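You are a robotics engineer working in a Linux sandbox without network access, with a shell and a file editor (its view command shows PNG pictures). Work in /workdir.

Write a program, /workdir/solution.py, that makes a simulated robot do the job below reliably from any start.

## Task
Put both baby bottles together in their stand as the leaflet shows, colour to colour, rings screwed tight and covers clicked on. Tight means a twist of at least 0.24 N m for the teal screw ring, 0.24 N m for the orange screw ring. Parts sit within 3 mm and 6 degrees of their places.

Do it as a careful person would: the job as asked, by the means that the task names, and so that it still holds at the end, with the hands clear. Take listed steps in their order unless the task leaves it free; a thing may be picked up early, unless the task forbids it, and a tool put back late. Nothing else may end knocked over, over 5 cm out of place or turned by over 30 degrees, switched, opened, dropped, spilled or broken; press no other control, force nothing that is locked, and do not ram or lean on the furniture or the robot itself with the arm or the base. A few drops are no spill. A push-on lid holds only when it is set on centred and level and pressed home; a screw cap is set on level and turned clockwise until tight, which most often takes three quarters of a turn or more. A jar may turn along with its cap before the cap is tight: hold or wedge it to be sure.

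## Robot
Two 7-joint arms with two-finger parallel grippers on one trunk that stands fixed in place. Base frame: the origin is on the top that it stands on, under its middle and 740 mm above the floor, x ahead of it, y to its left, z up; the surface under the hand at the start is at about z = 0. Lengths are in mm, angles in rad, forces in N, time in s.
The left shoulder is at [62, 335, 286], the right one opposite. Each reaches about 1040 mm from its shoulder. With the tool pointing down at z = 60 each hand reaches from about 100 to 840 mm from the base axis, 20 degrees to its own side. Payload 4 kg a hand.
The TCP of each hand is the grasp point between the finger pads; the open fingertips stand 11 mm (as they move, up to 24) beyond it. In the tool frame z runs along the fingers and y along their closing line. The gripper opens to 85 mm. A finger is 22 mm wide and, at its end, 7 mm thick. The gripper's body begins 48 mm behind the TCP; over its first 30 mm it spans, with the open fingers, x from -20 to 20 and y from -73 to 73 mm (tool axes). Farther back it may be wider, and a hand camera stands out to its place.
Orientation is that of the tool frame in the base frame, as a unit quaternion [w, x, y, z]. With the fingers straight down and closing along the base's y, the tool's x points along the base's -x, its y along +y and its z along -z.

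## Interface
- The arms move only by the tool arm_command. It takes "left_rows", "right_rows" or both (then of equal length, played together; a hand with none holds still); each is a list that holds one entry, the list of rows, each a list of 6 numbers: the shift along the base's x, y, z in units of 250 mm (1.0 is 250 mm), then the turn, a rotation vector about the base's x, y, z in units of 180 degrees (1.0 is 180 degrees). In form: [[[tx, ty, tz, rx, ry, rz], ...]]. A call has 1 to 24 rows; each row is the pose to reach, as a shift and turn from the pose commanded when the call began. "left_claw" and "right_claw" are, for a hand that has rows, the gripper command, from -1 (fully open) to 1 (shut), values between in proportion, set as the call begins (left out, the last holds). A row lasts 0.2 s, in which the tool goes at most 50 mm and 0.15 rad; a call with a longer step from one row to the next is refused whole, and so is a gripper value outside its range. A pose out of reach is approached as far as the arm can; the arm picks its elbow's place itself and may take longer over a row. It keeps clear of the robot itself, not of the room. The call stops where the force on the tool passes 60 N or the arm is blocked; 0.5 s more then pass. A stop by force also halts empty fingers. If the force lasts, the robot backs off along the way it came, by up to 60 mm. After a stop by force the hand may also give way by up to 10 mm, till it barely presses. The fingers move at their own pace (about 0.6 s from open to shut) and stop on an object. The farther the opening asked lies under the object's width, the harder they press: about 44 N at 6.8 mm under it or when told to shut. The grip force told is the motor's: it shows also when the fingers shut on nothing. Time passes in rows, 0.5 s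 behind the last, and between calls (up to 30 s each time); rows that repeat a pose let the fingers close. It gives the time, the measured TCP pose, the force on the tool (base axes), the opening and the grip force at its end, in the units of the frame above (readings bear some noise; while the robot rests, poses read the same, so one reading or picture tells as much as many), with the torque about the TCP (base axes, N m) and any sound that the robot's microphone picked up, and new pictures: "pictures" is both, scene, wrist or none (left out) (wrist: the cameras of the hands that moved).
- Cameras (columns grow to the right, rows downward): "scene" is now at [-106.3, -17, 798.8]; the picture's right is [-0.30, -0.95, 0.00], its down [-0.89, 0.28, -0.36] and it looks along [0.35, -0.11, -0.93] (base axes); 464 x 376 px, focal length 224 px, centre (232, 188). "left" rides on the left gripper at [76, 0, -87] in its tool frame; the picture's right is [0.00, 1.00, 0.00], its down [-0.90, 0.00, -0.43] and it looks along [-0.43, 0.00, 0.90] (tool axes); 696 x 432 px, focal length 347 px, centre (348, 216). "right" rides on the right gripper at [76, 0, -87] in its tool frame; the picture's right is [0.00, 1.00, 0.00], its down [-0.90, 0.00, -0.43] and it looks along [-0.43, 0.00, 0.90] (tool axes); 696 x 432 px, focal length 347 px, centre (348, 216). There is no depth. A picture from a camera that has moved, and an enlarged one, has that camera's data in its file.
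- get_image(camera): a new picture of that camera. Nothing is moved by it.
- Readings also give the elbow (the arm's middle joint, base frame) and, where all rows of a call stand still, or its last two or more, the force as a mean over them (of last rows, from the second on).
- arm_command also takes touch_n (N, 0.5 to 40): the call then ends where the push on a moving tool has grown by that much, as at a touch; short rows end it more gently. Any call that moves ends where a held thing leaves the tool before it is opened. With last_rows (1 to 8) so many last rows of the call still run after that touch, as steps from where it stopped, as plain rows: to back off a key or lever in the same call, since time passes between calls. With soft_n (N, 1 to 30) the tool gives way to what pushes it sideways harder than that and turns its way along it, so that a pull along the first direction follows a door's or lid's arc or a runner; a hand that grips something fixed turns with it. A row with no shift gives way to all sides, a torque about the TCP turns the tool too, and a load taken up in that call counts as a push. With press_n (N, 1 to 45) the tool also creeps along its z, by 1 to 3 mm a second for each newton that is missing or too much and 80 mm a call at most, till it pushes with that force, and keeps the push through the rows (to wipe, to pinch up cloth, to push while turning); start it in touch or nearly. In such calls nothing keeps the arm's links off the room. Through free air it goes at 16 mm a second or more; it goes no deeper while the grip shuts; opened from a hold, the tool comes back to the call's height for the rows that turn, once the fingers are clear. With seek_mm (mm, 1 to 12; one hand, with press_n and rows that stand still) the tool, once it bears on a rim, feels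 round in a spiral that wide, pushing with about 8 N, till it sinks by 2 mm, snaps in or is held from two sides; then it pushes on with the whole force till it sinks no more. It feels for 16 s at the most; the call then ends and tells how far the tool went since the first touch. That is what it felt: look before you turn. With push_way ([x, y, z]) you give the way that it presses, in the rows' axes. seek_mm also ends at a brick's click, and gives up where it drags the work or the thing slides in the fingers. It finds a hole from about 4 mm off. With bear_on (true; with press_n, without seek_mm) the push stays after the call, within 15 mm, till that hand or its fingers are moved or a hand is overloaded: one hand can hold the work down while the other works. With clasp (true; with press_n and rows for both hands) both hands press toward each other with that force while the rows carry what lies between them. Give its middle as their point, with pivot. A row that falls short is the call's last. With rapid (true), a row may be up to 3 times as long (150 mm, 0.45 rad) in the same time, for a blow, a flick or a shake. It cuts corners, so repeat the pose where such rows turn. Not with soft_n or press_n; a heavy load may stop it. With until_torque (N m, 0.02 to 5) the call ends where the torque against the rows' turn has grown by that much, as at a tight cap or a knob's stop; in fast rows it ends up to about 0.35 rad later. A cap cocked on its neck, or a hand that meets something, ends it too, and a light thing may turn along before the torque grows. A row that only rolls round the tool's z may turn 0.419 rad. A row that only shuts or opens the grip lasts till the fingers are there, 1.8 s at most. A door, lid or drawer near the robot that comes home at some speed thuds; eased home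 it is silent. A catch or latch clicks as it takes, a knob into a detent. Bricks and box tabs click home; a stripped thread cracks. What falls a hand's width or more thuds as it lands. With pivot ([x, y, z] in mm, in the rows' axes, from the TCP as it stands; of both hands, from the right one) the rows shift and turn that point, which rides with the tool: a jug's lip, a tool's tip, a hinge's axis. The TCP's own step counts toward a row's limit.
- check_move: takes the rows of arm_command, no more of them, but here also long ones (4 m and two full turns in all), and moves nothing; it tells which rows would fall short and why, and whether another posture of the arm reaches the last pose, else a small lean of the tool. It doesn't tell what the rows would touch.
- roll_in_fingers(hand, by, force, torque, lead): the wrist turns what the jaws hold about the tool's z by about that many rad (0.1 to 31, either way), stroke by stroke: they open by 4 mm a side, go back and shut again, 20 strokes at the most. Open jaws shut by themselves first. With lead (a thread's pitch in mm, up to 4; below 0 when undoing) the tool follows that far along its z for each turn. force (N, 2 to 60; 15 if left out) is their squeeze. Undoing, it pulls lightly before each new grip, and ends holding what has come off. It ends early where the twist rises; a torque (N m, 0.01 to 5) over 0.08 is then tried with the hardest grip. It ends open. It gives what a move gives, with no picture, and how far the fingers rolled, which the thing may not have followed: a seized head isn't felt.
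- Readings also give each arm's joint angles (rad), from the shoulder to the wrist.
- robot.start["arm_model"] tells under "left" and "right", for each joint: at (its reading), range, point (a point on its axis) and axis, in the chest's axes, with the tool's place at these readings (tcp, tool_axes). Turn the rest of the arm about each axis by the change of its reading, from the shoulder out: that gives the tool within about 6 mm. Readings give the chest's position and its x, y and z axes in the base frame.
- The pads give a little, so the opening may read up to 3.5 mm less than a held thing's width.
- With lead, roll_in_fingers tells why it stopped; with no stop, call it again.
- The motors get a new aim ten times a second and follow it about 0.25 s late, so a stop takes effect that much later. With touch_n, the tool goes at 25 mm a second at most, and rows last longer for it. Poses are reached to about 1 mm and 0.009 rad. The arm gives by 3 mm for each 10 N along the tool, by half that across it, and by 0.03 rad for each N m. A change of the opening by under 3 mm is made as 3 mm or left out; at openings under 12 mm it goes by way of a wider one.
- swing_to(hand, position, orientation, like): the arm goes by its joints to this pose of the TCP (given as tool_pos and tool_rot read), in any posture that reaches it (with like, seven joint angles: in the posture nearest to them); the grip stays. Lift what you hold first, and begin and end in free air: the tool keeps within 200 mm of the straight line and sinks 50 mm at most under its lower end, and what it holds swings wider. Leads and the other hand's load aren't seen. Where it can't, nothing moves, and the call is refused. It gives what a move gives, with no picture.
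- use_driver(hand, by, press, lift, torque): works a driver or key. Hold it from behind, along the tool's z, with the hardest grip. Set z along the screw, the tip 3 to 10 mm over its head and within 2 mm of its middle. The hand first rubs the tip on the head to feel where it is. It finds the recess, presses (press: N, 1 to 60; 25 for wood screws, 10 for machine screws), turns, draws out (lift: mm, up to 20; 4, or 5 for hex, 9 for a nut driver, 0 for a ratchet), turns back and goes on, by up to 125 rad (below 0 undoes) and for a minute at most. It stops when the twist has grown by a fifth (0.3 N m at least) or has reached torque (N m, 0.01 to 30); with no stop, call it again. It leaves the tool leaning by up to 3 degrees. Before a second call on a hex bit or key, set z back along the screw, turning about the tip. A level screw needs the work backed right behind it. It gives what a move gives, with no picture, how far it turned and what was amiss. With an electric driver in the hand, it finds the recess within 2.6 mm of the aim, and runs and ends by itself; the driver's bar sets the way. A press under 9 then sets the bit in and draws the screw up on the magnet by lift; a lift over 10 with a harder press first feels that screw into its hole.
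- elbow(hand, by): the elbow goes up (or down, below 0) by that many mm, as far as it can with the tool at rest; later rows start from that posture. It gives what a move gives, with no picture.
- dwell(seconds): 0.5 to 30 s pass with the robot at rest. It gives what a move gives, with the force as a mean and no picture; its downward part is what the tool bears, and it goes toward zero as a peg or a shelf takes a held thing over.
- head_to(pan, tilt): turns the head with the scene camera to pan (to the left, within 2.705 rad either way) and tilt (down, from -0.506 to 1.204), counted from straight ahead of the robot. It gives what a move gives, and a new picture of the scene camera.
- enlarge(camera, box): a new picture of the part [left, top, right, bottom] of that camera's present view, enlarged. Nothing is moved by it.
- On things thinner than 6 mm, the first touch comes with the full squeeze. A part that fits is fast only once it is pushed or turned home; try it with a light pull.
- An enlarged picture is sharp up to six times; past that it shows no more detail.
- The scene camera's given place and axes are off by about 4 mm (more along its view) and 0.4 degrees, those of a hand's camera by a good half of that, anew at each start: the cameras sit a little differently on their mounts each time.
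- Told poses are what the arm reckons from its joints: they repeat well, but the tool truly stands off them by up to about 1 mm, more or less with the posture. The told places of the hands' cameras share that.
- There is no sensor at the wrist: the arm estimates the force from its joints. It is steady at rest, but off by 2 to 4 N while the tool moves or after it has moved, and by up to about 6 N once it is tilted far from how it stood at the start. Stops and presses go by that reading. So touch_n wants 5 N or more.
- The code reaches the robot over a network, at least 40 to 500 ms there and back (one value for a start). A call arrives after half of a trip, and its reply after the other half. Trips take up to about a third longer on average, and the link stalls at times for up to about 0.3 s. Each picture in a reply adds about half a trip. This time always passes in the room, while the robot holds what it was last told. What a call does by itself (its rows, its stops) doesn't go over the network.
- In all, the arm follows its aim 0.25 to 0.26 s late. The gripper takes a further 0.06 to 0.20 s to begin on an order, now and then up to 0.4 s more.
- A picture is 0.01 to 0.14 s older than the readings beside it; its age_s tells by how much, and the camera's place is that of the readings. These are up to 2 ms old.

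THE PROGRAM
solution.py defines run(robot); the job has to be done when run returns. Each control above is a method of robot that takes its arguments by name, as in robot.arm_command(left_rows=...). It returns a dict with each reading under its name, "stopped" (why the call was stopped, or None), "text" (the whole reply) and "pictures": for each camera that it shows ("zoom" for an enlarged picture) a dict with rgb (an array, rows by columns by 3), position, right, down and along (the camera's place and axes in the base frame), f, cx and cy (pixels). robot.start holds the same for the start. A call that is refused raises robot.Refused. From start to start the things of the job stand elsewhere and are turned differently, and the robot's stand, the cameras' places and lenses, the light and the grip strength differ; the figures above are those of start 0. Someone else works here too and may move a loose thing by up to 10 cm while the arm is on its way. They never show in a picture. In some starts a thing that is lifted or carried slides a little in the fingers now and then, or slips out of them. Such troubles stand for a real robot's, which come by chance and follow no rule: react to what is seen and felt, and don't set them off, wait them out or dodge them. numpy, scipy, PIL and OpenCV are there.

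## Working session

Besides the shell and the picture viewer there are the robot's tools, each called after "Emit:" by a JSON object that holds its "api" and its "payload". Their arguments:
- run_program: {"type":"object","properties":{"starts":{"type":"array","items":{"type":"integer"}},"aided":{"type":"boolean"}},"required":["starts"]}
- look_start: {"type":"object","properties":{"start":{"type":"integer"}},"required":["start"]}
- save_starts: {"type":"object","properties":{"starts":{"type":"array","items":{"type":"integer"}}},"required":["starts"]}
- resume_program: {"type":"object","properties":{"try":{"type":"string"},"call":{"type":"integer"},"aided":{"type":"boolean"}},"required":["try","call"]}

Start 0 reads:
clock: 0.0
left_tool_pos: [450.1, 93.2, 314.5]
left_tool_rot: [0.0, 0.0, 1.0, 0.0]
left_ft_force: [0.0, 0.0, 0.0]
left_torque: [0.0, 0.0, 0.0]
left_width: 85.1
left_grip_force: 0.1
left_joint angles: [0.286, 0.386, -0.386, 1.382, 0.145, 1.4, 2.471]
left_elbow: [211.9, 291.1, 675.9]
right_tool_pos: [517.1, -456.6, 265.5]
right_tool_rot: [0.0, 0.0, 1.0, 0.0]
right_ft_force: [0.0, 0.0, 0.0]
right_torque: [0.0, 0.0, 0.0]
right_width: 85.1
right_grip_force: 0.0
right_joint angles: [0.284, 0.525, 0.906, 1.47, -0.417, 1.347, -2.494]
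right_elbow: [268.8, -276.9, 646.9]
chest position: [0.0, 0.1, 285.8]
chest axes: [[1.0, -0.0004, 0.0], [0.0004, 1.0, 0.0], [0.0, 0.0, 1.0]]
head pan, tilt: [-0.307, 1.201]
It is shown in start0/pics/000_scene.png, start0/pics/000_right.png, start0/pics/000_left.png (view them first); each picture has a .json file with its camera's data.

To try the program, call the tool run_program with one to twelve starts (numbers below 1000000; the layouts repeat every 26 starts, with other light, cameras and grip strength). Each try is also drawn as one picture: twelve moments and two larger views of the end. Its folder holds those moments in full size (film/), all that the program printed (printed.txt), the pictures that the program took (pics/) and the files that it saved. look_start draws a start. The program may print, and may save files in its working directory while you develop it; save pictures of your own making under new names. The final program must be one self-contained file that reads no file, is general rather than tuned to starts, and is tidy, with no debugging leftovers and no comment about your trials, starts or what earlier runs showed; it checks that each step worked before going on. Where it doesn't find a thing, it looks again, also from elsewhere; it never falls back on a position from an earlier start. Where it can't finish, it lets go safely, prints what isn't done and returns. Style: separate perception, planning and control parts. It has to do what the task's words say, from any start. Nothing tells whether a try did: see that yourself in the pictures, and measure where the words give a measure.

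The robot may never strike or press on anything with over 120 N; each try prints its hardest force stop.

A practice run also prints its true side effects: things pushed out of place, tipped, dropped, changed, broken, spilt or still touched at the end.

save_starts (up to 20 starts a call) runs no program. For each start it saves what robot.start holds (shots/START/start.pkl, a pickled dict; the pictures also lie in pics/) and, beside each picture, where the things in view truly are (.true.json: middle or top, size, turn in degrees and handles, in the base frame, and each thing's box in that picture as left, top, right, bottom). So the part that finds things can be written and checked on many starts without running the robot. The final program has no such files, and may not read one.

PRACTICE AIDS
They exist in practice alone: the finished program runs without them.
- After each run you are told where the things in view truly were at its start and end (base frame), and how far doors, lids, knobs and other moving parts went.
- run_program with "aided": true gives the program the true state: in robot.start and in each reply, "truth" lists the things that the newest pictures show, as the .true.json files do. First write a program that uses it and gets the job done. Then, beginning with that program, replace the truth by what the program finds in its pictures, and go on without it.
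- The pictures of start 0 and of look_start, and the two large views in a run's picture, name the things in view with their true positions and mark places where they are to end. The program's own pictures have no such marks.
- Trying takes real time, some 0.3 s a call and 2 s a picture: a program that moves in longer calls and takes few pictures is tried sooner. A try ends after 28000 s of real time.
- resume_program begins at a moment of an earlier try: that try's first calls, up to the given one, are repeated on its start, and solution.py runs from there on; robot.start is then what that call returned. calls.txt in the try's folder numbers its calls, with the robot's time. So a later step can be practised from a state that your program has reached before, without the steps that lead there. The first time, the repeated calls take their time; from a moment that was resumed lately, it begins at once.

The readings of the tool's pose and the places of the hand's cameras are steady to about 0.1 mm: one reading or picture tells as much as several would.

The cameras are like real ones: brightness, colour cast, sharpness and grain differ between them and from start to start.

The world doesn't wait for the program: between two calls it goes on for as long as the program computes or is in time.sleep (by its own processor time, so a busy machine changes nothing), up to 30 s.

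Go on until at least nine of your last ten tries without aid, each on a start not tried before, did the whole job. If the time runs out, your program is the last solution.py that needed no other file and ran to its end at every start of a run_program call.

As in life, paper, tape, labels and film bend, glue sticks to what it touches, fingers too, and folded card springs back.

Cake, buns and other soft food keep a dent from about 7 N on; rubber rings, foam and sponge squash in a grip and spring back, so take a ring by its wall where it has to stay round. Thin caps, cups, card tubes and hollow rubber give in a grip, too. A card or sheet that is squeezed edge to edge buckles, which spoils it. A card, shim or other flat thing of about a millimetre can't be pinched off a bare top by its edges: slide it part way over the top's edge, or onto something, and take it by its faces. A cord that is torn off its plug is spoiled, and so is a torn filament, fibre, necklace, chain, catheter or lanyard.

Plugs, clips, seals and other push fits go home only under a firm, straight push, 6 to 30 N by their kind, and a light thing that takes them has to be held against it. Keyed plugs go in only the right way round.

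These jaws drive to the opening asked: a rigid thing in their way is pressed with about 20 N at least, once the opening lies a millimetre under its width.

```bash
cd /workdir; ls -laR . | head -50; cat start0/pics/*.json; nproc; free -g; python3 -V; python3 -c "import cv2, scipy, numpy; print(cv2.__version__, scipy.__version__, numpy.__version__)"
```

```text
.:
total 16
drwxr-xr-x  4 agent agent 4096 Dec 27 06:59 .
drwxr-xr-x 22 root  root  4096 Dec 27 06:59 ..
drwxr-xr-x  2 agent agent 4096 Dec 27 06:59 pics
drwxr-xr-x  3 agent agent 4096 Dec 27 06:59 start0

./pics:
total 8
drwxr-xr-x 2 agent agent 4096 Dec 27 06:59 .
drwxr-xr-x 4 agent agent 4096 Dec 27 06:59 ..

./start0:
total 12
drwxr-xr-x 3 agent agent 4096 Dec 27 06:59 .
drwxr-xr-x 4 agent agent 4096 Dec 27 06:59 ..
drwxr-xr-x 2 agent agent 4096 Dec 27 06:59 pics

./start0/pics:
total 1024
drwxr-xr-x 2 agent agent   4096 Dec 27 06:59 .
drwxr-xr-x 3 agent agent   4096 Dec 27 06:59 ..
-rw-r--r-- 1 agent agent    192 Jan  1  1970 000_left.json
-rw-r--r-- 1 agent agent 373087 Jan  1  1970 000_left.png
-rw-r--r-- 1 agent agent    193 Jan  1  1970 000_right.json
-rw-r--r-- 1 agent agent 382153 Jan  1  1970 000_right.png
-rw-r--r-- 1 agent agent    196 Jan  1  1970 000_scene.json
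-rw-r--r-- 1 agent agent 264732 Jan  1  1970 000_scene.png
{"position": [374.9, 93.7, 402.9], "right": [0.0018, 1.0, -0.0004], "down": [0.9017, -0.0015, 0.4323], "along": [0.4323, -0.001, -0.9017], "f": 347.0, "cx": 348.0, "cy": 216.0, "age_s": 0.117}{"position": [440.9, -456.5, 351.0], "right": [0.0011, 1.0, -0.0004], "down": [0.9013, -0.0008, 0.433], "along": [0.433, -0.0009, -0.9013], "f": 347.0, "cx": 348.0, "cy": 216.0, "age_s": 0.111}{"position": [-106.3, -17.0, 798.8], "right": [-0.3033, -0.9529, 0.0], "down": [-0.8881, 0.2827, -0.3624], "along": [0.3453, -0.1099, -0.932], "f": 224.2, "cx": 232.0, "cy": 188.0, "age_s": 0.108}2
               total        used        free      shared  buff/cache   available
Mem:               3           0           3           0           0           3
Swap:              0           0           0
Python 3.13.15
4.12.0 1.16.1 2.3.5
```

View /workdir/start0/pics/000_scene.png

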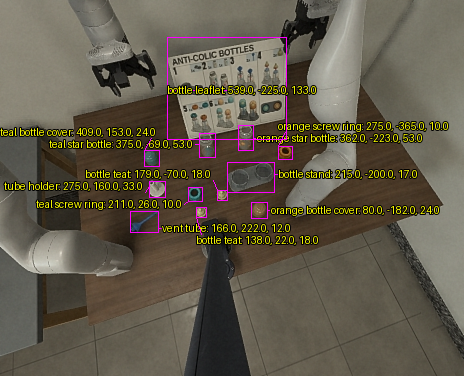

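View /workdir/start0/pics/000_right.png

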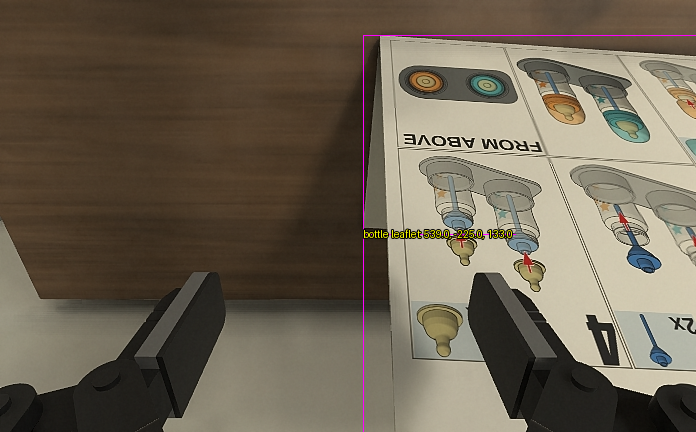

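View /workdir/start0/pics/000_left.png

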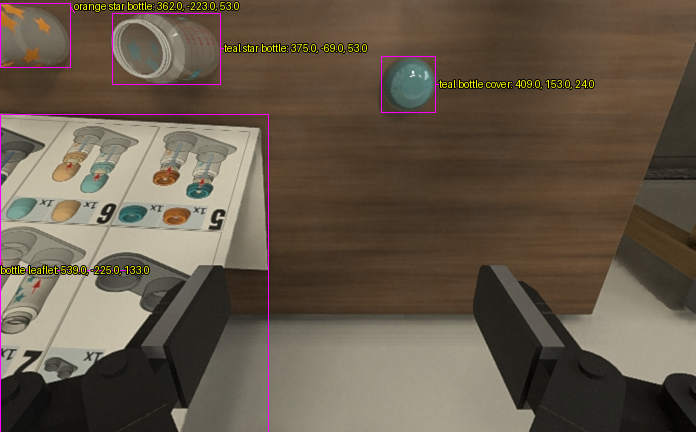

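Emit:
{"api": "save_starts", "payload": {"starts": [0,1,2,3,4,5,6,7,8,9,10,11,12,13,14,15,16,17,18,19]}}

```text
shots/0: start.pkl, pics/000_scene.true.json, pics/000_right.true.json, pics/000_left.true.json
shots/1: start.pkl, pics/000_scene.true.json, pics/000_right.true.json, pics/000_left.true.json
shots/2: start.pkl, pics/000_scene.true.json, pics/000_right.true.json, pics/000_left.true.json
shots/3: start.pkl, pics/000_scene.true.json, pics/000_right.true.json, pics/000_left.true.json
shots/4: start.pkl, pics/000_scene.true.json, pics/000_right.true.json, pics/000_left.true.json
shots/5: start.pkl, pics/000_scene.true.json, pics/000_right.true.json, pics/000_left.true.json
shots/6: start.pkl, pics/000_scene.true.json, pics/000_right.true.json, pics/000_left.true.json
shots/7: start.pkl, pics/000_scene.true.json, pics/000_right.true.json, pics/000_left.true.json
shots/8: start.pkl, pics/000_scene.true.json, pics/000_right.true.json, pics/000_left.true.json
shots/9: start.pkl, pics/000_scene.true.json, pics/000_right.true.json, pics/000_left.true.json
shots/10: start.pkl, pics/000_scene.true.json, pics/000_right.true.json, pics/000_left.true.json
shots/11: start.pkl, pics/000_scene.true.json, pics/000_right.true.json, pics/000_left.true.json
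shots/12: start.pkl, pics/000_scene.true.json, pics/000_right.true.json, pics/000_left.true.json
shots/13: start.pkl, pics/000_scene.true.json, pics/000_right.true.json, pics/000_left.true.json
shots/14: start.pkl, pics/000_scene.true.json, pics/000_right.true.json, pics/000_left.true.json
shots/15: start.pkl, pics/000_scene.true.json, pics/000_right.true.json, pics/000_left.true.json
shots/16: start.pkl, pics/000_scene.true.json, pics/000_right.true.json, pics/000_left.true.json
shots/17: start.pkl, pics/000_scene.true.json, pics/000_right.true.json, pics/000_left.true.json
shots/18: start.pkl, pics/000_scene.true.json, pics/000_right.true.json, pics/000_left.true.json
shots/19: start.pkl, pics/000_scene.true.json, pics/000_right.true.json, pics/000_left.true.json
```

Emit:
{"api": "look_start", "payload": {"start": 1}}

```text
clock: 0.0
left_tool_pos: [422.7, 181.6, 279.7]
left_tool_rot: [0.0, 0.0, 1.0, 0.0]
left_ft_force: [0.0, 0.0, 0.0]
left_torque: [0.0, 0.0, 0.0]
left_width: 85.2
left_grip_force: 0.1
left_joint angles: [-0.124, 0.297, -0.667, 1.669, 0.192, 1.243, 2.557]
left_elbow: [177.8, 351.2, 688.9]
right_tool_pos: [478.5, -258.9, 321.3]
right_tool_rot: [0.001, 0.001, 1.0, 0.0]
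right_ft_force: [0.0, 0.0, 0.0]
right_torque: [0.0, 0.0, 0.0]
right_width: 85.2
right_grip_force: 0.0
right_joint angles: [-0.599, 0.585, -1.321, 1.457, 0.565, 1.529, 2.438]
right_elbow: [242.1, -466.0, 640.1]
chest position: [0.0, 0.0, 285.6]
chest axes: [[1.0, -0.0002, 0.0], [0.0002, 1.0, 0.0], [0.0, 0.0, 1.0]]
head pan, tilt: [-0.084, 0.892]
pictures: runs/002_start1/pics/000_scene.png, runs/002_start1/pics/000_right.png, runs/002_start1/pics/000_left.png
```

```bash
cd /workdir; cat shots/0/pics/000_scene.true.json; echo; cat shots/1/pics/000_scene.true.json; echo; python3 -c "
import pickle
d=pickle.load(open('shots/0/start.pkl','rb'))
for k,v in d.items():
    if k!='pictures': print(k, repr(v))
print({c:{k:(v if k!='rgb' else v.shape) for k,v in p.items()} for c,p in d['pictures'].items()})
"
```

```text
{"time_s": 0.0, "things": [{"name": "bottle stand", "centre": [215.0, -200.0, 17.0], "size": [180.0, 84.0, 34.0], "yaw": -90.0, "tilt": 0, "foot_top_z": [0.0, 34.0], "box": [227, 162, 274, 192]}, {"name": "teal star bottle", "centre": [375.0, -69.0, 53.0], "size": [54.0, 54.0, 106.0], "yaw": -165.0, "tilt": 0, "foot_top_z": [0.0, 106.0], "box": [199, 133, 215, 157]}, {"name": "vent tube", "centre": [166.0, 222.0, 12.0], "size": [38.0, 38.0, 106.0], "yaw": -155.0, "tilt": 80, "foot_top_z": [-16.0, 40.0], "box": [130, 211, 158, 232]}, {"name": "bottle teat", "centre": [138.0, 22.0, 18.0], "size": [38.0, 38.0, 36.0], "yaw": 102.0, "tilt": 0, "foot_top_z": [0.0, 36.0], "box": [196, 207, 206, 217]}, {"name": "orange star bottle", "centre": [362.0, -223.0, 53.0], "size": [54.0, 54.0, 106.0], "yaw": 35.0, "tilt": 0, "foot_top_z": [0.0, 106.0], "box": [238, 125, 253, 150]}, {"name": "bottle teat", "centre": [179.0, -70.0, 18.0], "size": [38.0, 38.0, 36.0], "yaw": 166.0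, "tilt": 0, "foot_top_z": [0.0, 36.0], "box": [217, 190, 227, 200]}, {"name": "teal screw ring", "centre": [211.0, 26.0, 10.0], "size": [53.0, 53.0, 20.0], "yaw": -94.0, "tilt": 0, "foot_top_z": [0.0, 20.0], "box": [188, 187, 202, 201]}, {"name": "teal bottle cover", "centre": [409.0, 153.0, 24.0], "size": [54.0, 54.0, 47.0], "yaw": 97.0, "tilt": 0, "foot_top_z": [0.0, 47.0], "box": [144, 150, 159, 166]}, {"name": "orange screw ring", "centre": [275.0, -365.0, 10.0], "size": [53.0, 53.0, 20.0], "yaw": -11.0, "tilt": 0, "foot_top_z": [0.0, 20.0], "box": [278, 146, 292, 159]}, {"name": "orange bottle cover", "centre": [80.0, -182.0, 24.0], "size": [54.0, 54.0, 47.0], "yaw": 133.0, "tilt": 0, "foot_top_z": [0.0, 47.0], "box": [251, 202, 267, 218]}, {"name": "bottle leaflet", "centre": [539.0, -225.0, 133.0], "size": [420.0, 193.0, 265.0], "yaw": -93.0, "tilt": 0, "foot_top_z": [0.0, 265.0], "box": [167, 37, 286, 139]}, {"name": "tube holder", "centre": [275.0, 160.0, 33.0], "size": [60.0, 60.0, 66.0], "yaw": 180.0, "tilt": 0, "foot_top_z": [0.0, 66.0], "box": [149, 181, 165, 197]}]}
{"time_s": 0.0, "things": [{"name": "bottle stand", "centre": [537.0, -3.0, 17.0], "size": [180.0, 84.0, 34.0], "yaw": 51.0, "tilt": 0, "foot_top_z": [0.0, 34.0], "box": [204, 182, 241, 210]}, {"name": "teal star bottle", "centre": [532.0, -211.0, 53.0], "size": [54.0, 54.0, 106.0], "yaw": -102.0, "tilt": 0, "foot_top_z": [0.0, 106.0], "box": [260, 176, 274, 199]}, {"name": "vent tube", "centre": [237.0, 113.0, 12.0], "size": [38.0, 38.0, 106.0], "yaw": 14.0, "tilt": 80, "foot_top_z": [-16.0, 40.0], "box": [181, 252, 208, 267]}, {"name": "bottle teat", "centre": [347.0, -46.0, 18.0], "size": [38.0, 38.0, 36.0], "yaw": 168.0, "tilt": 0, "foot_top_z": [0.0, 36.0], "box": [230, 228, 239, 237]}, {"name":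 "orange star bottle", "centre": [824.0, -226.0, 53.0], "size": [54.0, 54.0, 106.0], "yaw": -143.0, "tilt": 0, "foot_top_z": [0.0, 106.0], "box": [254, 134, 266, 156]}, {"name": "vent tube", "centre": [670.0, -67.0, 12.0], "size": [38.0, 38.0, 106.0], "yaw": 178.0, "tilt": 80, "foot_top_z": [-16.0, 40.0], "box": [222, 169, 243, 176]}, {"name": "bottle teat", "centre": [675.0, 95.0, 18.0], "size": [38.0, 38.0, 36.0], "yaw": 153.0, "tilt": 0, "foot_top_z": [0.0, 36.0], "box": [197, 171, 204, 179]}, {"name": "teal screw ring", "centre": [361.0, -146.0, 10.0], "size": [53.0, 53.0, 20.0], "yaw": 141.0, "tilt": 0, "foot_top_z": [0.0, 20.0], "box": [251, 221, 264, 234]}, {"name": "teal bottle cover", "centre": [355.0, 115.0, 24.0], "size": [54.0, 54.0, 47.0], "yaw": 84.0, "tilt": 0, "foot_top_z": [0.0, 47.0], "box": [188, 225, 202, 240]}, {"name": "orange screw ring", "centre": [771.0, -58.0, 10.0], "size": [53.0, 53.0, 20.0], "yaw": -177.0, "tilt": 0, "foot_top_z": [0.0, 20.0], "box": [224, 155, 234, 164]}, {"name": "orange bottle cover", "centre": [657.0, -254.0, 24.0], "size": [54.0, 54.0, 47.0], "yaw": 56.0, "tilt": 0, "foot_top_z": [0.0, 47.0], "box": [265, 166, 276, 178]}, {"name": "bottle leaflet", "centre": [533.0, 291.0, 133.0], "size": [420.0, 193.0, 265.0], "yaw": 0.0, "tilt": 0, "foot_top_z": [0.0, 265.0], "box": [107, 131, 180, 247]}, {"name": "tube holder", "centre": [240.0, -25.0, 33.0], "size": [60.0, 60.0, 66.0], "yaw": -90.0, "tilt": 0, "foot_top_z": [0.0, 66.0], "box": [223, 249, 239, 266]}]}
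stopped None
text 'clock: 0.0\nleft_tool_pos: [450.1, 93.2, 314.5]\nleft_tool_rot: [0.0, 0.0, 1.0, 0.0]\nleft_ft_force: [0.0, 0.0, 0.0]\nleft_torque: [0.0, 0.0, 0.0]\nleft_width: 85.1\nleft_grip_force: 0.1\nleft_joint angles: [0.286, 0.386, -0.386, 1.382, 0.145, 1.4, 2.471]\nleft_elbow: [211.9, 291.1, 675.9]\nright_tool_pos: [517.1, -456.6, 265.5]\nright_tool_rot: [0.0, 0.0, 1.0, 0.0]\nright_ft_force: [0.0, 0.0, 0.0]\nright_torque: [0.0, 0.0, 0.0]\nright_width: 85.1\nright_grip_force: 0.0\nright_joint angles: [0.284, 0.525, 0.906, 1.47, -0.417, 1.347, -2.494]\nright_elbow: [268.8, -276.9, 646.9]\nchest position: [0.0, 0.1, 285.8]\nchest axes: [[1.0, -0.0004, 0.0], [0.0004, 1.0, 0.0], [0.0, 0.0, 1.0]]\nhead pan, tilt: [-0.307, 1.201]'
clock 0.0
left_tool_pos [450.1, 93.2, 314.5]
left_tool_rot [0.0, 0.0, 1.0, 0.0]
left_ft_force [0.0, 0.0, 0.0]
left_torque [0.0, 0.0, 0.0]
left_width 85.1
left_grip_force 0.1
left_joint angles [0.286, 0.386, -0.386, 1.382, 0.145, 1.4, 2.471]
left_elbow [211.9, 291.1, 675.9]
right_tool_pos [517.1, -456.6, 265.5]
right_tool_rot [0.0, 0.0, 1.0, 0.0]
right_ft_force [0.0, 0.0, 0.0]
right_torque [0.0, 0.0, 0.0]
right_width 85.1
right_grip_force 0.0
right_joint angles [0.284, 0.525, 0.906, 1.47, -0.417, 1.347, -2.494]
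right_elbow [268.8, -276.9, 646.9]
chest position [0.0, 0.1, 285.8]
chest axes [[1.0, -0.0004, 0.0], [0.0004, 1.0, 0.0], [0.0, 0.0, 1.0]]
head pan, tilt [-0.307, 1.201]
arm_model {'left': {'at': [0.28711, 0.38642, -0.38537, 1.38265, 0.14416, 1.39993, 2.47086], 'range': [[-3.05433, 3.05433], [-2.19911, 2.19911], [-3.05433, 3.05433], [0.03491, 2.53073], [-3.05433, 3.05433], [-2.04204, 2.04204], [-3.05433, 3.05433]], 'point': [[60.0, 330.0, -128.3], [61.5, 335.2, 0.0], [139.4, 318.8, 194.9], [211.6, 291.3, 390.7], [368.7, 158.6, 356.2], [450.3, 93.5, 338.2], [450.3, 93.4, 170.7]], 'axis': [[0.0, 0.0, -1.0], [0.2831, 0.9591, 0.0], [0.3615, -0.1067, 0.9262], [0.5962, 0.7902, -0.1417], [0.7718, -0.6128, -0.1699], [0.6218, 0.7832, -0.0001], [0.0001, -0.0002, -1.0]], 'slides': [False, False, False, False, False, False, False], 'tcp': [450.3, 93.3, 28.7], 'tool_axes': [[-1.0, 0.0003, -0.0001], [0.0003, 1.0, -0.0002], [0.0001, -0.0002, -1.0]]}, 'right': {'at': [0.28519, 0.52622, 0.90617, 1.46992, -0.41748, 1.34705, -2.49425], 'range': [[-3.05433, 3.05433], [-2.19911, 2.19911], [-3.05433, 3.05433], [0.03491, 2.53073], [-3.05433, 3.05433], [-2.04204, 2.04204], [-3.05433, 3.05433]], 'point': [[60.0, -330.0, -128.3], [61.5, -335.2, 0.0], [164.7, -311.6, 182.0], [269.1, -276.8, 361.4], [434.4, -394.4, 312.8], [516.9, -456.5, 289.4], [517.1, -456.5, 121.9]], 'axis': [[0.0, 0.0, 1.0], [-0.2813, 0.9596, 0.0], [-0.4819, -0.1413, -0.8648], [0.4797, 0.7833, -0.3953], [-0.7781, 0.588, 0.221], [0.6029, 0.7978, 0.0002], [-0.0008, 0.0004, 1.0]], 'slides': [False, False, False, False, False, False, False], 'tcp': [517.3, -456.5, -20.1], 'tool_axes': [[-1.0, -0.0002, -0.0008], [-0.0002, 1.0, -0.0004], [0.0008, -0.0004, -1.0]]}}
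{'scene': {'position': array([-106.3,  -17. ,  798.8]), 'right': array([-0.3033, -0.9529,  0.    ]), 'down': array([-0.8881,  0.2827, -0.3624]), 'along': array([ 0.3453, -0.1099, -0.932 ]), 'f': 224.2, 'cx': 232.0, 'cy': 188.0, 'age_s': 0.108, 'rgb': (376, 464, 3)}, 'right': {'position': array([ 440.9, -456.5,  351. ]), 'right': array([ 1.1e-03,  1.0e+00, -4.0e-04]), 'down': array([ 9.013e-01, -8.000e-04,  4.330e-01]), 'along': array([ 4.330e-01, -9.000e-04, -9.013e-01]), 'f': 347.0, 'cx': 348.0, 'cy': 216.0, 'age_s': 0.111, 'rgb': (432, 696, 3)}, 'left': {'position': array([374.9,  93.7, 402.9]), 'right': array([ 1.8e-03,  1.0e+00, -4.0e-04]), 'down': array([ 0.9017, -0.0015,  0.4323]), 'along': array([ 0.4323, -0.001 , -0.9017]), 'f': 347.0, 'cx': 348.0, 'cy': 216.0, 'age_s': 0.117, 'rgb': (432, 696, 3)}}
```

View /workdir/runs/002_start1/pics/000_scene.png

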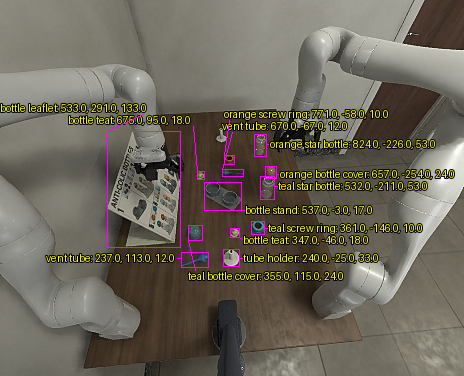

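Emit:
{"api": "save_starts", "payload": {"starts": [20,21,22,23,24,25,26,27,28,29,30,31,32,33,34,35,36,37,38,39]}}

```text
shots/20: start.pkl, pics/000_scene.true.json, pics/000_right.true.json, pics/000_left.true.json
shots/21: start.pkl, pics/000_scene.true.json, pics/000_right.true.json, pics/000_left.true.json
shots/22: start.pkl, pics/000_scene.true.json, pics/000_right.true.json, pics/000_left.true.json
shots/23: start.pkl, pics/000_scene.true.json, pics/000_right.true.json, pics/000_left.true.json
shots/24: start.pkl, pics/000_scene.true.json, pics/000_right.true.json, pics/000_left.true.json
shots/25: start.pkl, pics/000_scene.true.json, pics/000_right.true.json, pics/000_left.true.json
shots/26: start.pkl, pics/000_scene.true.json, pics/000_right.true.json, pics/000_left.true.json
shots/27: start.pkl, pics/000_scene.true.json, pics/000_right.true.json, pics/000_left.true.json
shots/28: start.pkl, pics/000_scene.true.json, pics/000_right.true.json, pics/000_left.true.json
shots/29: start.pkl, pics/000_scene.true.json, pics/000_right.true.json, pics/000_left.true.json
shots/30: start.pkl, pics/000_scene.true.json, pics/000_right.true.json, pics/000_left.true.json
shots/31: start.pkl, pics/000_scene.true.json, pics/000_right.true.json, pics/000_left.true.json
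shots/32: start.pkl, pics/000_scene.true.json, pics/000_right.true.json, pics/000_left.true.json
shots/33: start.pkl, pics/000_scene.true.json, pics/000_right.true.json, pics/000_left.true.json
shots/34: start.pkl, pics/000_scene.true.json, pics/000_right.true.json, pics/000_left.true.json
shots/35: start.pkl, pics/000_scene.true.json, pics/000_right.true.json, pics/000_left.true.json
shots/36: start.pkl, pics/000_scene.true.json, pics/000_right.true.json, pics/000_left.true.json
shots/37: start.pkl, pics/000_scene.true.json, pics/000_right.true.json, pics/000_left.true.json
shots/38: start.pkl, pics/000_scene.true.json, pics/000_right.true.json, pics/000_left.true.json
shots/39: start.pkl, pics/000_scene.true.json, pics/000_right.true.json, pics/000_left.true.json
```

```bash
cd /workdir; mkdir -p dev view; cat > dev/list.py <<'E'
import json,pickle,glob,sys
for s in range(int(sys.argv[1]),int(sys.argv[2])):
    d=pickle.load(open(f'shots/{s}/start.pkl','rb'))
    T={}
    for c in ['scene','left','right']:
        for t in json.load(open(f'shots/{s}/pics/000_{c}.true.json'))['things']:
            T[(t['name'],tuple(t['centre']))]=t
    print('start',s,'head',d['head pan, tilt'],'L',d['left_tool_pos'],'R',d['right_tool_pos'], d['chest position'])
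    for k in sorted(T):
        t=T[k]; print('   ',t['name'],t['centre'],t['size'],t['yaw'],t['tilt'])
E
python3 dev/list.py 0 13
```

```text
start 0 head [-0.307, 1.201] L [450.1, 93.2, 314.5] R [517.1, -456.6, 265.5] [0.0, 0.1, 285.8]
    bottle leaflet [539.0, -225.0, 133.0] [420.0, 193.0, 265.0] -93.0 0
    bottle stand [215.0, -200.0, 17.0] [180.0, 84.0, 34.0] -90.0 0
    bottle teat [138.0, 22.0, 18.0] [38.0, 38.0, 36.0] 102.0 0
    bottle teat [179.0, -70.0, 18.0] [38.0, 38.0, 36.0] 166.0 0
    orange bottle cover [80.0, -182.0, 24.0] [54.0, 54.0, 47.0] 133.0 0
    orange screw ring [275.0, -365.0, 10.0] [53.0, 53.0, 20.0] -11.0 0
    orange star bottle [362.0, -223.0, 53.0] [54.0, 54.0, 106.0] 35.0 0
    teal bottle cover [409.0, 153.0, 24.0] [54.0, 54.0, 47.0] 97.0 0
    teal screw ring [211.0, 26.0, 10.0] [53.0, 53.0, 20.0] -94.0 0
    teal star bottle [375.0, -69.0, 53.0] [54.0, 54.0, 106.0] -165.0 0
    tube holder [275.0, 160.0, 33.0] [60.0, 60.0, 66.0] 180.0 0
    vent tube [166.0, 222.0, 12.0] [38.0, 38.0, 106.0] -155.0 80
start 1 head [-0.084, 0.892] L [422.7, 181.6, 279.7] R [478.5, -258.9, 321.3] [0.0, 0.0, 285.6]
    bottle leaflet [533.0, 291.0, 133.0] [420.0, 193.0, 265.0] 0.0 0
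    bottle stand [537.0, -3.0, 17.0] [180.0, 84.0, 34.0] 51.0 0
    bottle teat [347.0, -46.0, 18.0] [38.0, 38.0, 36.0] 168.0 0
    bottle teat [675.0, 95.0, 18.0] [38.0, 38.0, 36.0] 153.0 0
    orange bottle cover [657.0, -254.0, 24.0] [54.0, 54.0, 47.0] 56.0 0
    orange screw ring [771.0, -58.0, 10.0] [53.0, 53.0, 20.0] -177.0 0
    orange star bottle [824.0, -226.0, 53.0] [54.0, 54.0, 106.0] -143.0 0
    teal bottle cover [355.0, 115.0, 24.0] [54.0, 54.0, 47.0] 84.0 0
    teal screw ring [361.0, -146.0, 10.0] [53.0, 53.0, 20.0] 141.0 0
    teal star bottle [532.0, -211.0, 53.0] [54.0, 54.0, 106.0] -102.0 0
    tube holder [240.0, -25.0, 33.0] [60.0, 60.0, 66.0] -90.0 0
    vent tube [237.0, 113.0, 12.0] [38.0, 38.0, 106.0] 14.0 80
    vent tube [670.0, -67.0, 12.0] [38.0, 38.0, 106.0] 178.0 80
start 2 head [-0.01, 0.977] L [451.4, 87.3, 313.7] R [531.2, -369.3, 268.1] [0.1, -0.1, 285.9]
    bottle leaflet [600.0, 200.0, 133.0] [420.0, 193.0, 265.0] 1.0 0
    bottle stand [521.0, -63.0, 17.0] [180.0, 84.0, 34.0] 108.0 0
    bottle teat [373.0, -72.0, 18.0] [38.0, 38.0, 36.0] -142.0 0
    bottle teat [614.0, -240.0, 18.0] [38.0, 38.0, 36.0] 19.0 0
    orange bottle cover [682.0, 16.0, 24.0] [54.0, 54.0, 47.0] 120.0 0
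    orange screw ring [823.0, 53.0, 10.0] [53.0, 53.0, 20.0] 83.0 0
    orange star bottle [888.0, -208.0, 53.0] [54.0, 54.0, 106.0] -97.0 0
    teal bottle cover [435.0, -223.0, 24.0] [54.0, 54.0, 47.0] -60.0 0
    teal screw ring [232.0, -123.0, 10.0] [53.0, 53.0, 20.0] -41.0 0
    teal star bottle [126.0, 122.0, 53.0] [54.0, 54.0, 106.0] -77.0 0
    tube holder [140.0, -25.0, 33.0] [60.0, 60.0, 66.0] -90.0 0
    vent tube [388.0, -7.0, 12.0] [38.0, 38.0, 106.0] -89.0 80
    vent tube [709.0, -199.0, 12.0] [38.0, 38.0, 106.0] 132.0 80
start 3 head [-0.143, 0.916] L [438.8, 135.6, 253.2] R [461.7, -287.2, 277.6] [-0.1, 0.0, 285.8]
    bottle leaflet [721.0, 231.0, 133.0] [420.0, 193.0, 265.0] 3.0 0
    bottle stand [610.0, -57.0, 17.0] [180.0, 84.0, 34.0] 176.0 0
    bottle teat [305.0, -182.0, 18.0] [38.0, 38.0, 36.0] 45.0 0
    bottle teat [821.0, -108.0, 18.0] [38.0, 38.0, 36.0] -100.0 0
    orange bottle cover [599.0, 51.0, 24.0] [54.0, 54.0, 47.0] 17.0 0
    orange screw ring [1001.0, -168.0, 10.0] [53.0, 53.0, 20.0] 48.0 0
    orange star bottle [594.0, -171.0, 53.0] [54.0, 54.0, 106.0] -109.0 0
    teal bottle cover [444.0, 32.0, 24.0] [54.0, 54.0, 47.0] 173.0 0
    teal screw ring [493.0, -195.0, 10.0] [53.0, 53.0, 20.0] -31.0 0
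    teal star bottle [482.0, -317.0, 53.0] [54.0, 54.0, 106.0] 173.0 0
    tube holder [240.0, -25.0, 33.0] [60.0, 60.0, 66.0] -90.0 0
    vent tube [337.0, -57.0, 12.0] [38.0, 38.0, 106.0] 32.0 80
    vent tube [720.0, -227.0, 12.0] [38.0, 38.0, 106.0] -31.0 80
start 4 head [-0.115, 1.009] L [447.4, 102.6, 293.9] R [493.3, -379.2, 334.8] [-0.1, -0.0, 285.6]
    bottle leaflet [678.0, 289.0, 133.0] [420.0, 193.0, 265.0] -2.0 0
    bottle stand [637.0, -194.0, 17.0] [180.0, 84.0, 34.0] 116.0 0
    bottle teat [435.0, -82.0, 18.0] [38.0, 38.0, 36.0] 166.0 0
    bottle teat [712.0, 32.0, 18.0] [38.0, 38.0, 36.0] -64.0 0
    orange bottle cover [616.0, 44.0, 24.0] [54.0, 54.0, 47.0] 165.0 0
    orange screw ring [817.0, 132.0, 10.0] [53.0, 53.0, 20.0] 59.0 0
    orange star bottle [493.0, 90.0, 53.0] [54.0, 54.0, 106.0] -128.0 0
    teal bottle cover [335.0, -274.0, 24.0] [54.0, 54.0, 47.0] -166.0 0
    teal screw ring [131.0, 4.0, 10.0] [53.0, 53.0, 20.0] -109.0 0
    teal star bottle [359.0, 77.0, 53.0] [54.0, 54.0, 106.0] 103.0 0
    tube holder [240.0, -25.0, 33.0] [60.0, 60.0, 66.0] -90.0 0
    vent tube [445.0, -208.0, 12.0] [38.0, 38.0, 106.0] 20.0 80
    vent tube [842.0, -84.0, 12.0] [38.0, 38.0, 106.0] 98.0 80
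start 5 head [-0.14, 0.97] L [448.3, 102.3, 317.5] R [457.0, -294.4, 315.0] [0.1, -0.1, 285.6]
    bottle leaflet [573.0, 275.0, 133.0] [420.0, 193.0, 265.0] 2.0 0
    bottle stand [478.0, -176.0, 17.0] [180.0, 84.0, 34.0] -88.0 0
    bottle teat [597.0, -249.0, 18.0] [38.0, 38.0, 36.0] 63.0 0
    bottle teat [788.0, -250.0, 18.0] [38.0, 38.0, 36.0] -164.0 0
    orange bottle cover [558.0, 21.0, 24.0] [54.0, 54.0, 47.0] -56.0 0
    orange screw ring [677.0, 94.0, 10.0] [53.0, 53.0, 20.0] -115.0 0
    orange star bottle [675.0, -5.0, 53.0] [54.0, 54.0, 106.0] 174.0 0
    teal bottle cover [323.0, -63.0, 24.0] [54.0, 54.0, 47.0] -82.0 0
    teal screw ring [283.0, 80.0, 10.0] [53.0, 53.0, 20.0] -11.0 0
    teal star bottle [39.0, -170.0, 53.0] [54.0, 54.0, 106.0] 36.0 0
    tube holder [140.0, -25.0, 33.0] [60.0, 60.0, 66.0] -90.0 0
    vent tube [177.0, -147.0, 12.0] [38.0, 38.0, 106.0] 134.0 80
    vent tube [668.0, -133.0, 12.0] [38.0, 38.0, 106.0] 78.0 80
start 6 head [0.271, 1.164] L [410.3, 207.7, 338.5] R [443.1, -125.3, 331.3] [-0.0, -0.1, 285.8]
    bottle leaflet [602.0, -275.0, 133.0] [420.0, 193.0, 265.0] -174.0 0
    bottle stand [508.0, 135.0, 17.0] [180.0, 84.0, 34.0] -23.0 0
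    bottle teat [297.0, -122.0, 18.0] [38.0, 38.0, 36.0] 34.0 0
    bottle teat [297.0, 206.0, 18.0] [38.0, 38.0, 36.0] 25.0 0
    orange bottle cover [252.0, 98.0, 24.0] [54.0, 54.0, 47.0] -79.0 0
    orange screw ring [494.0, -37.0, 10.0] [53.0, 53.0, 20.0] -18.0 0
    orange star bottle [355.0, 35.0, 53.0] [54.0, 54.0, 106.0] -46.0 0
    teal bottle cover [720.0, 80.0, 24.0] [54.0, 54.0, 47.0] 141.0 0
    teal screw ring [694.0, 186.0, 10.0] [53.0, 53.0, 20.0] 176.0 0
    teal star bottle [577.0, -8.0, 53.0] [54.0, 54.0, 106.0] -97.0 0
    vent tube [37.0, -104.0, 12.0] [38.0, 38.0, 106.0] 79.0 80
    vent tube [900.0, -75.0, 12.0] [38.0, 38.0, 106.0] 59.0 80
start 7 head [0.26, 1.012] L [480.5, 254.3, 329.2] R [435.1, -146.7, 298.3] [-0.1, -0.0, 285.9]
    bottle leaflet [475.0, -303.0, 133.0] [420.0, 193.0, 265.0] -177.0 0
    bottle stand [439.0, -32.0, 17.0] [180.0, 84.0, 34.0] -157.0 0
    bottle teat [519.0, 192.0, 18.0] [38.0, 38.0, 36.0] 150.0 0
    bottle teat [619.0, 102.0, 18.0] [38.0, 38.0, 36.0] 140.0 0
    orange bottle cover [392.0, 215.0, 24.0] [54.0, 54.0, 47.0] 117.0 0
    orange screw ring [431.0, 102.0, 10.0] [53.0, 53.0, 20.0] 96.0 0
    orange star bottle [210.0, -71.0, 53.0] [54.0, 54.0, 106.0] -1.0 0
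    teal bottle cover [656.0, -49.0, 24.0] [54.0, 54.0, 47.0] 143.0 0
    teal screw ring [604.0, 245.0, 10.0] [53.0, 53.0, 20.0] 20.0 0
    teal star bottle [789.0, 152.0, 53.0] [54.0, 54.0, 106.0] -63.0 0
    tube holder [140.0, 25.0, 33.0] [60.0, 60.0, 66.0] 90.0 0
    vent tube [109.0, 184.0, 12.0] [38.0, 38.0, 106.0] 15.0 80
    vent tube [997.0, 84.0, 12.0] [38.0, 38.0, 106.0] -99.0 80
start 8 head [0.037, 0.86] L [452.5, 301.4, 294.7] R [451.0, -87.4, 284.8] [-0.1, -0.2, 285.6]
    bottle leaflet [492.0, -283.0, 133.0] [420.0, 193.0, 265.0] -171.0 0
    bottle stand [537.0, 125.0, 17.0] [180.0, 84.0, 34.0] 17.0 0
    bottle teat [378.0, -36.0, 18.0] [38.0, 38.0, 36.0] 48.0 0
    bottle teat [820.0, -127.0, 18.0] [38.0, 38.0, 36.0] -142.0 0
    orange bottle cover [288.0, 49.0, 24.0] [54.0, 54.0, 47.0] -64.0 0
    orange screw ring [273.0, -38.0, 10.0] [53.0, 53.0, 20.0] -154.0 0
    orange star bottle [387.0, 175.0, 53.0] [54.0, 54.0, 106.0] 114.0 0
    teal bottle cover [692.0, 127.0, 24.0] [54.0, 54.0, 47.0] 108.0 0
    teal screw ring [484.0, -65.0, 10.0] [53.0, 53.0, 20.0] 5.0 0
    teal star bottle [695.0, 9.0, 53.0] [54.0, 54.0, 106.0] -133.0 0
    tube holder [140.0, 25.0, 33.0] [60.0, 60.0, 66.0] 90.0 0
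    vent tube [251.0, 175.0, 12.0] [38.0, 38.0, 106.0] 123.0 80
    vent tube [982.0, 25.0, 12.0] [38.0, 38.0, 106.0] -164.0 80
start 9 head [0.089, 0.902] L [415.5, 197.2, 334.4] R [415.4, -197.6, 331.0] [-0.1, 0.1, 285.8]
    bottle leaflet [704.0, -252.0, 133.0] [420.0, 193.0, 265.0] -175.0 0
    bottle stand [651.0, -25.0, 17.0] [180.0, 84.0, 34.0] 173.0 0
    bottle teat [225.0, -141.0, 18.0] [38.0, 38.0, 36.0] -113.0 0
    bottle teat [694.0, 109.0, 18.0] [38.0, 38.0, 36.0] -52.0 0
    orange bottle cover [486.0, 114.0, 24.0] [54.0, 54.0, 47.0] -120.0 0
    orange screw ring [338.0, 18.0, 10.0] [53.0, 53.0, 20.0] -92.0 0
    orange star bottle [488.0, -80.0, 53.0] [54.0, 54.0, 106.0] -136.0 0
    teal bottle cover [786.0, 150.0, 24.0] [54.0, 54.0, 47.0] 118.0 0
    teal screw ring [749.0, 261.0, 10.0] [53.0, 53.0, 20.0] 5.0 0
    teal star bottle [871.0, 36.0, 53.0] [54.0, 54.0, 106.0] -136.0 0
    tube holder [240.0, 25.0, 33.0] [60.0, 60.0, 66.0] 90.0 0
    vent tube [303.0, -56.0, 12.0] [38.0, 38.0, 106.0] 78.0 80
    vent tube [627.0, 174.0, 12.0] [38.0, 38.0, 106.0] -7.0 80
start 10 head [-0.154, 0.871] L [446.9, 107.2, 298.6] R [480.4, -253.7, 251.6] [-0.0, 0.0, 285.9]
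    bottle leaflet [484.0, 292.0, 133.0] [420.0, 193.0, 265.0] 2.0 0
    bottle stand [633.0, -60.0, 17.0] [180.0, 84.0, 34.0] 3.0 0
    bottle teat [493.0, -132.0, 18.0] [38.0, 38.0, 36.0] 29.0 0
    bottle teat [696.0, -200.0, 18.0] [38.0, 38.0, 36.0] 73.0 0
    orange bottle cover [750.0, 40.0, 24.0] [54.0, 54.0, 47.0] 55.0 0
    orange screw ring [779.0, -207.0, 10.0] [53.0, 53.0, 20.0] 11.0 0
    orange star bottle [579.0, 115.0, 53.0] [54.0, 54.0, 106.0] -22.0 0
    teal bottle cover [196.0, -163.0, 24.0] [54.0, 54.0, 47.0] -51.0 0
    teal screw ring [606.0, -221.0, 10.0] [53.0, 53.0, 20.0] -96.0 0
    teal star bottle [339.0, -102.0, 53.0] [54.0, 54.0, 106.0] 89.0 0
    tube holder [240.0, -25.0, 33.0] [60.0, 60.0, 66.0] -90.0 0
    vent tube [433.0, 38.0, 12.0] [38.0, 38.0, 106.0] 42.0 80
    vent tube [834.0, -63.0, 12.0] [38.0, 38.0, 106.0] -17.0 80
start 11 head [0.14, 0.871] L [438.5, 137.7, 272.7] R [461.0, -288.1, 255.4] [-0.0, 0.0, 285.5]
    bottle leaflet [699.0, 302.0, 133.0] [420.0, 193.0, 265.0] 2.0 0
    bottle stand [607.0, 7.0, 17.0] [180.0, 84.0, 34.0] -175.0 0
    bottle teat [453.0, 13.0, 18.0] [38.0, 38.0, 36.0] -19.0 0
    bottle teat [510.0, -200.0, 18.0] [38.0, 38.0, 36.0] -2.0 0
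    orange bottle cover [939.0, -221.0, 24.0] [54.0, 54.0, 47.0] -1.0 0
    orange screw ring [710.0, -212.0, 10.0] [53.0, 53.0, 20.0] 158.0 0
    orange star bottle [723.0, 124.0, 53.0] [54.0, 54.0, 106.0] 84.0 0
    teal bottle cover [356.0, 47.0, 24.0] [54.0, 54.0, 47.0] 30.0 0
    teal screw ring [429.0, -115.0, 10.0] [53.0, 53.0, 20.0] -42.0 0
    teal star bottle [639.0, -132.0, 53.0] [54.0, 54.0, 106.0] -97.0 0
    tube holder [240.0, -25.0, 33.0] [60.0, 60.0, 66.0] -90.0 0
    vent tube [288.0, -206.0, 12.0] [38.0, 38.0, 106.0] 45.0 80
    vent tube [810.0, -37.0, 12.0] [38.0, 38.0, 106.0] 61.0 80
start 12 head [-0.387, 1.007] L [535.8, 91.0, 243.1] R [525.9, -359.9, 262.9] [-0.0, 0.1, 285.8]
    bottle leaflet [662.0, 253.0, 133.0] [420.0, 193.0, 265.0] -9.0 0
    bottle stand [515.0, -186.0, 17.0] [180.0, 84.0, 34.0] 151.0 0
    bottle teat [499.0, 37.0, 18.0] [38.0, 38.0, 36.0] 63.0 0
    bottle teat [656.0, -79.0, 18.0] [38.0, 38.0, 36.0] -165.0 0
    orange bottle cover [629.0, 37.0, 24.0] [54.0, 54.0, 47.0] 107.0 0
    orange screw ring [755.0, -111.0, 10.0] [53.0, 53.0, 20.0] 172.0 0
    orange star bottle [723.0, -265.0, 53.0] [54.0, 54.0, 106.0] -169.0 0
    teal bottle cover [361.0, 48.0, 24.0] [54.0, 54.0, 47.0] -22.0 0
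    teal screw ring [338.0, -264.0, 10.0] [53.0, 53.0, 20.0] 120.0 0
    teal star bottle [396.0, -47.0, 53.0] [54.0, 54.0, 106.0] -44.0 0
    tube holder [240.0, -25.0, 33.0] [60.0, 60.0, 66.0] -90.0 0
    vent tube [314.0, -120.0, 12.0] [38.0, 38.0, 106.0] -177.0 80
    vent tube [926.0, -132.0, 12.0] [38.0, 38.0, 106.0] 0.0 80
```

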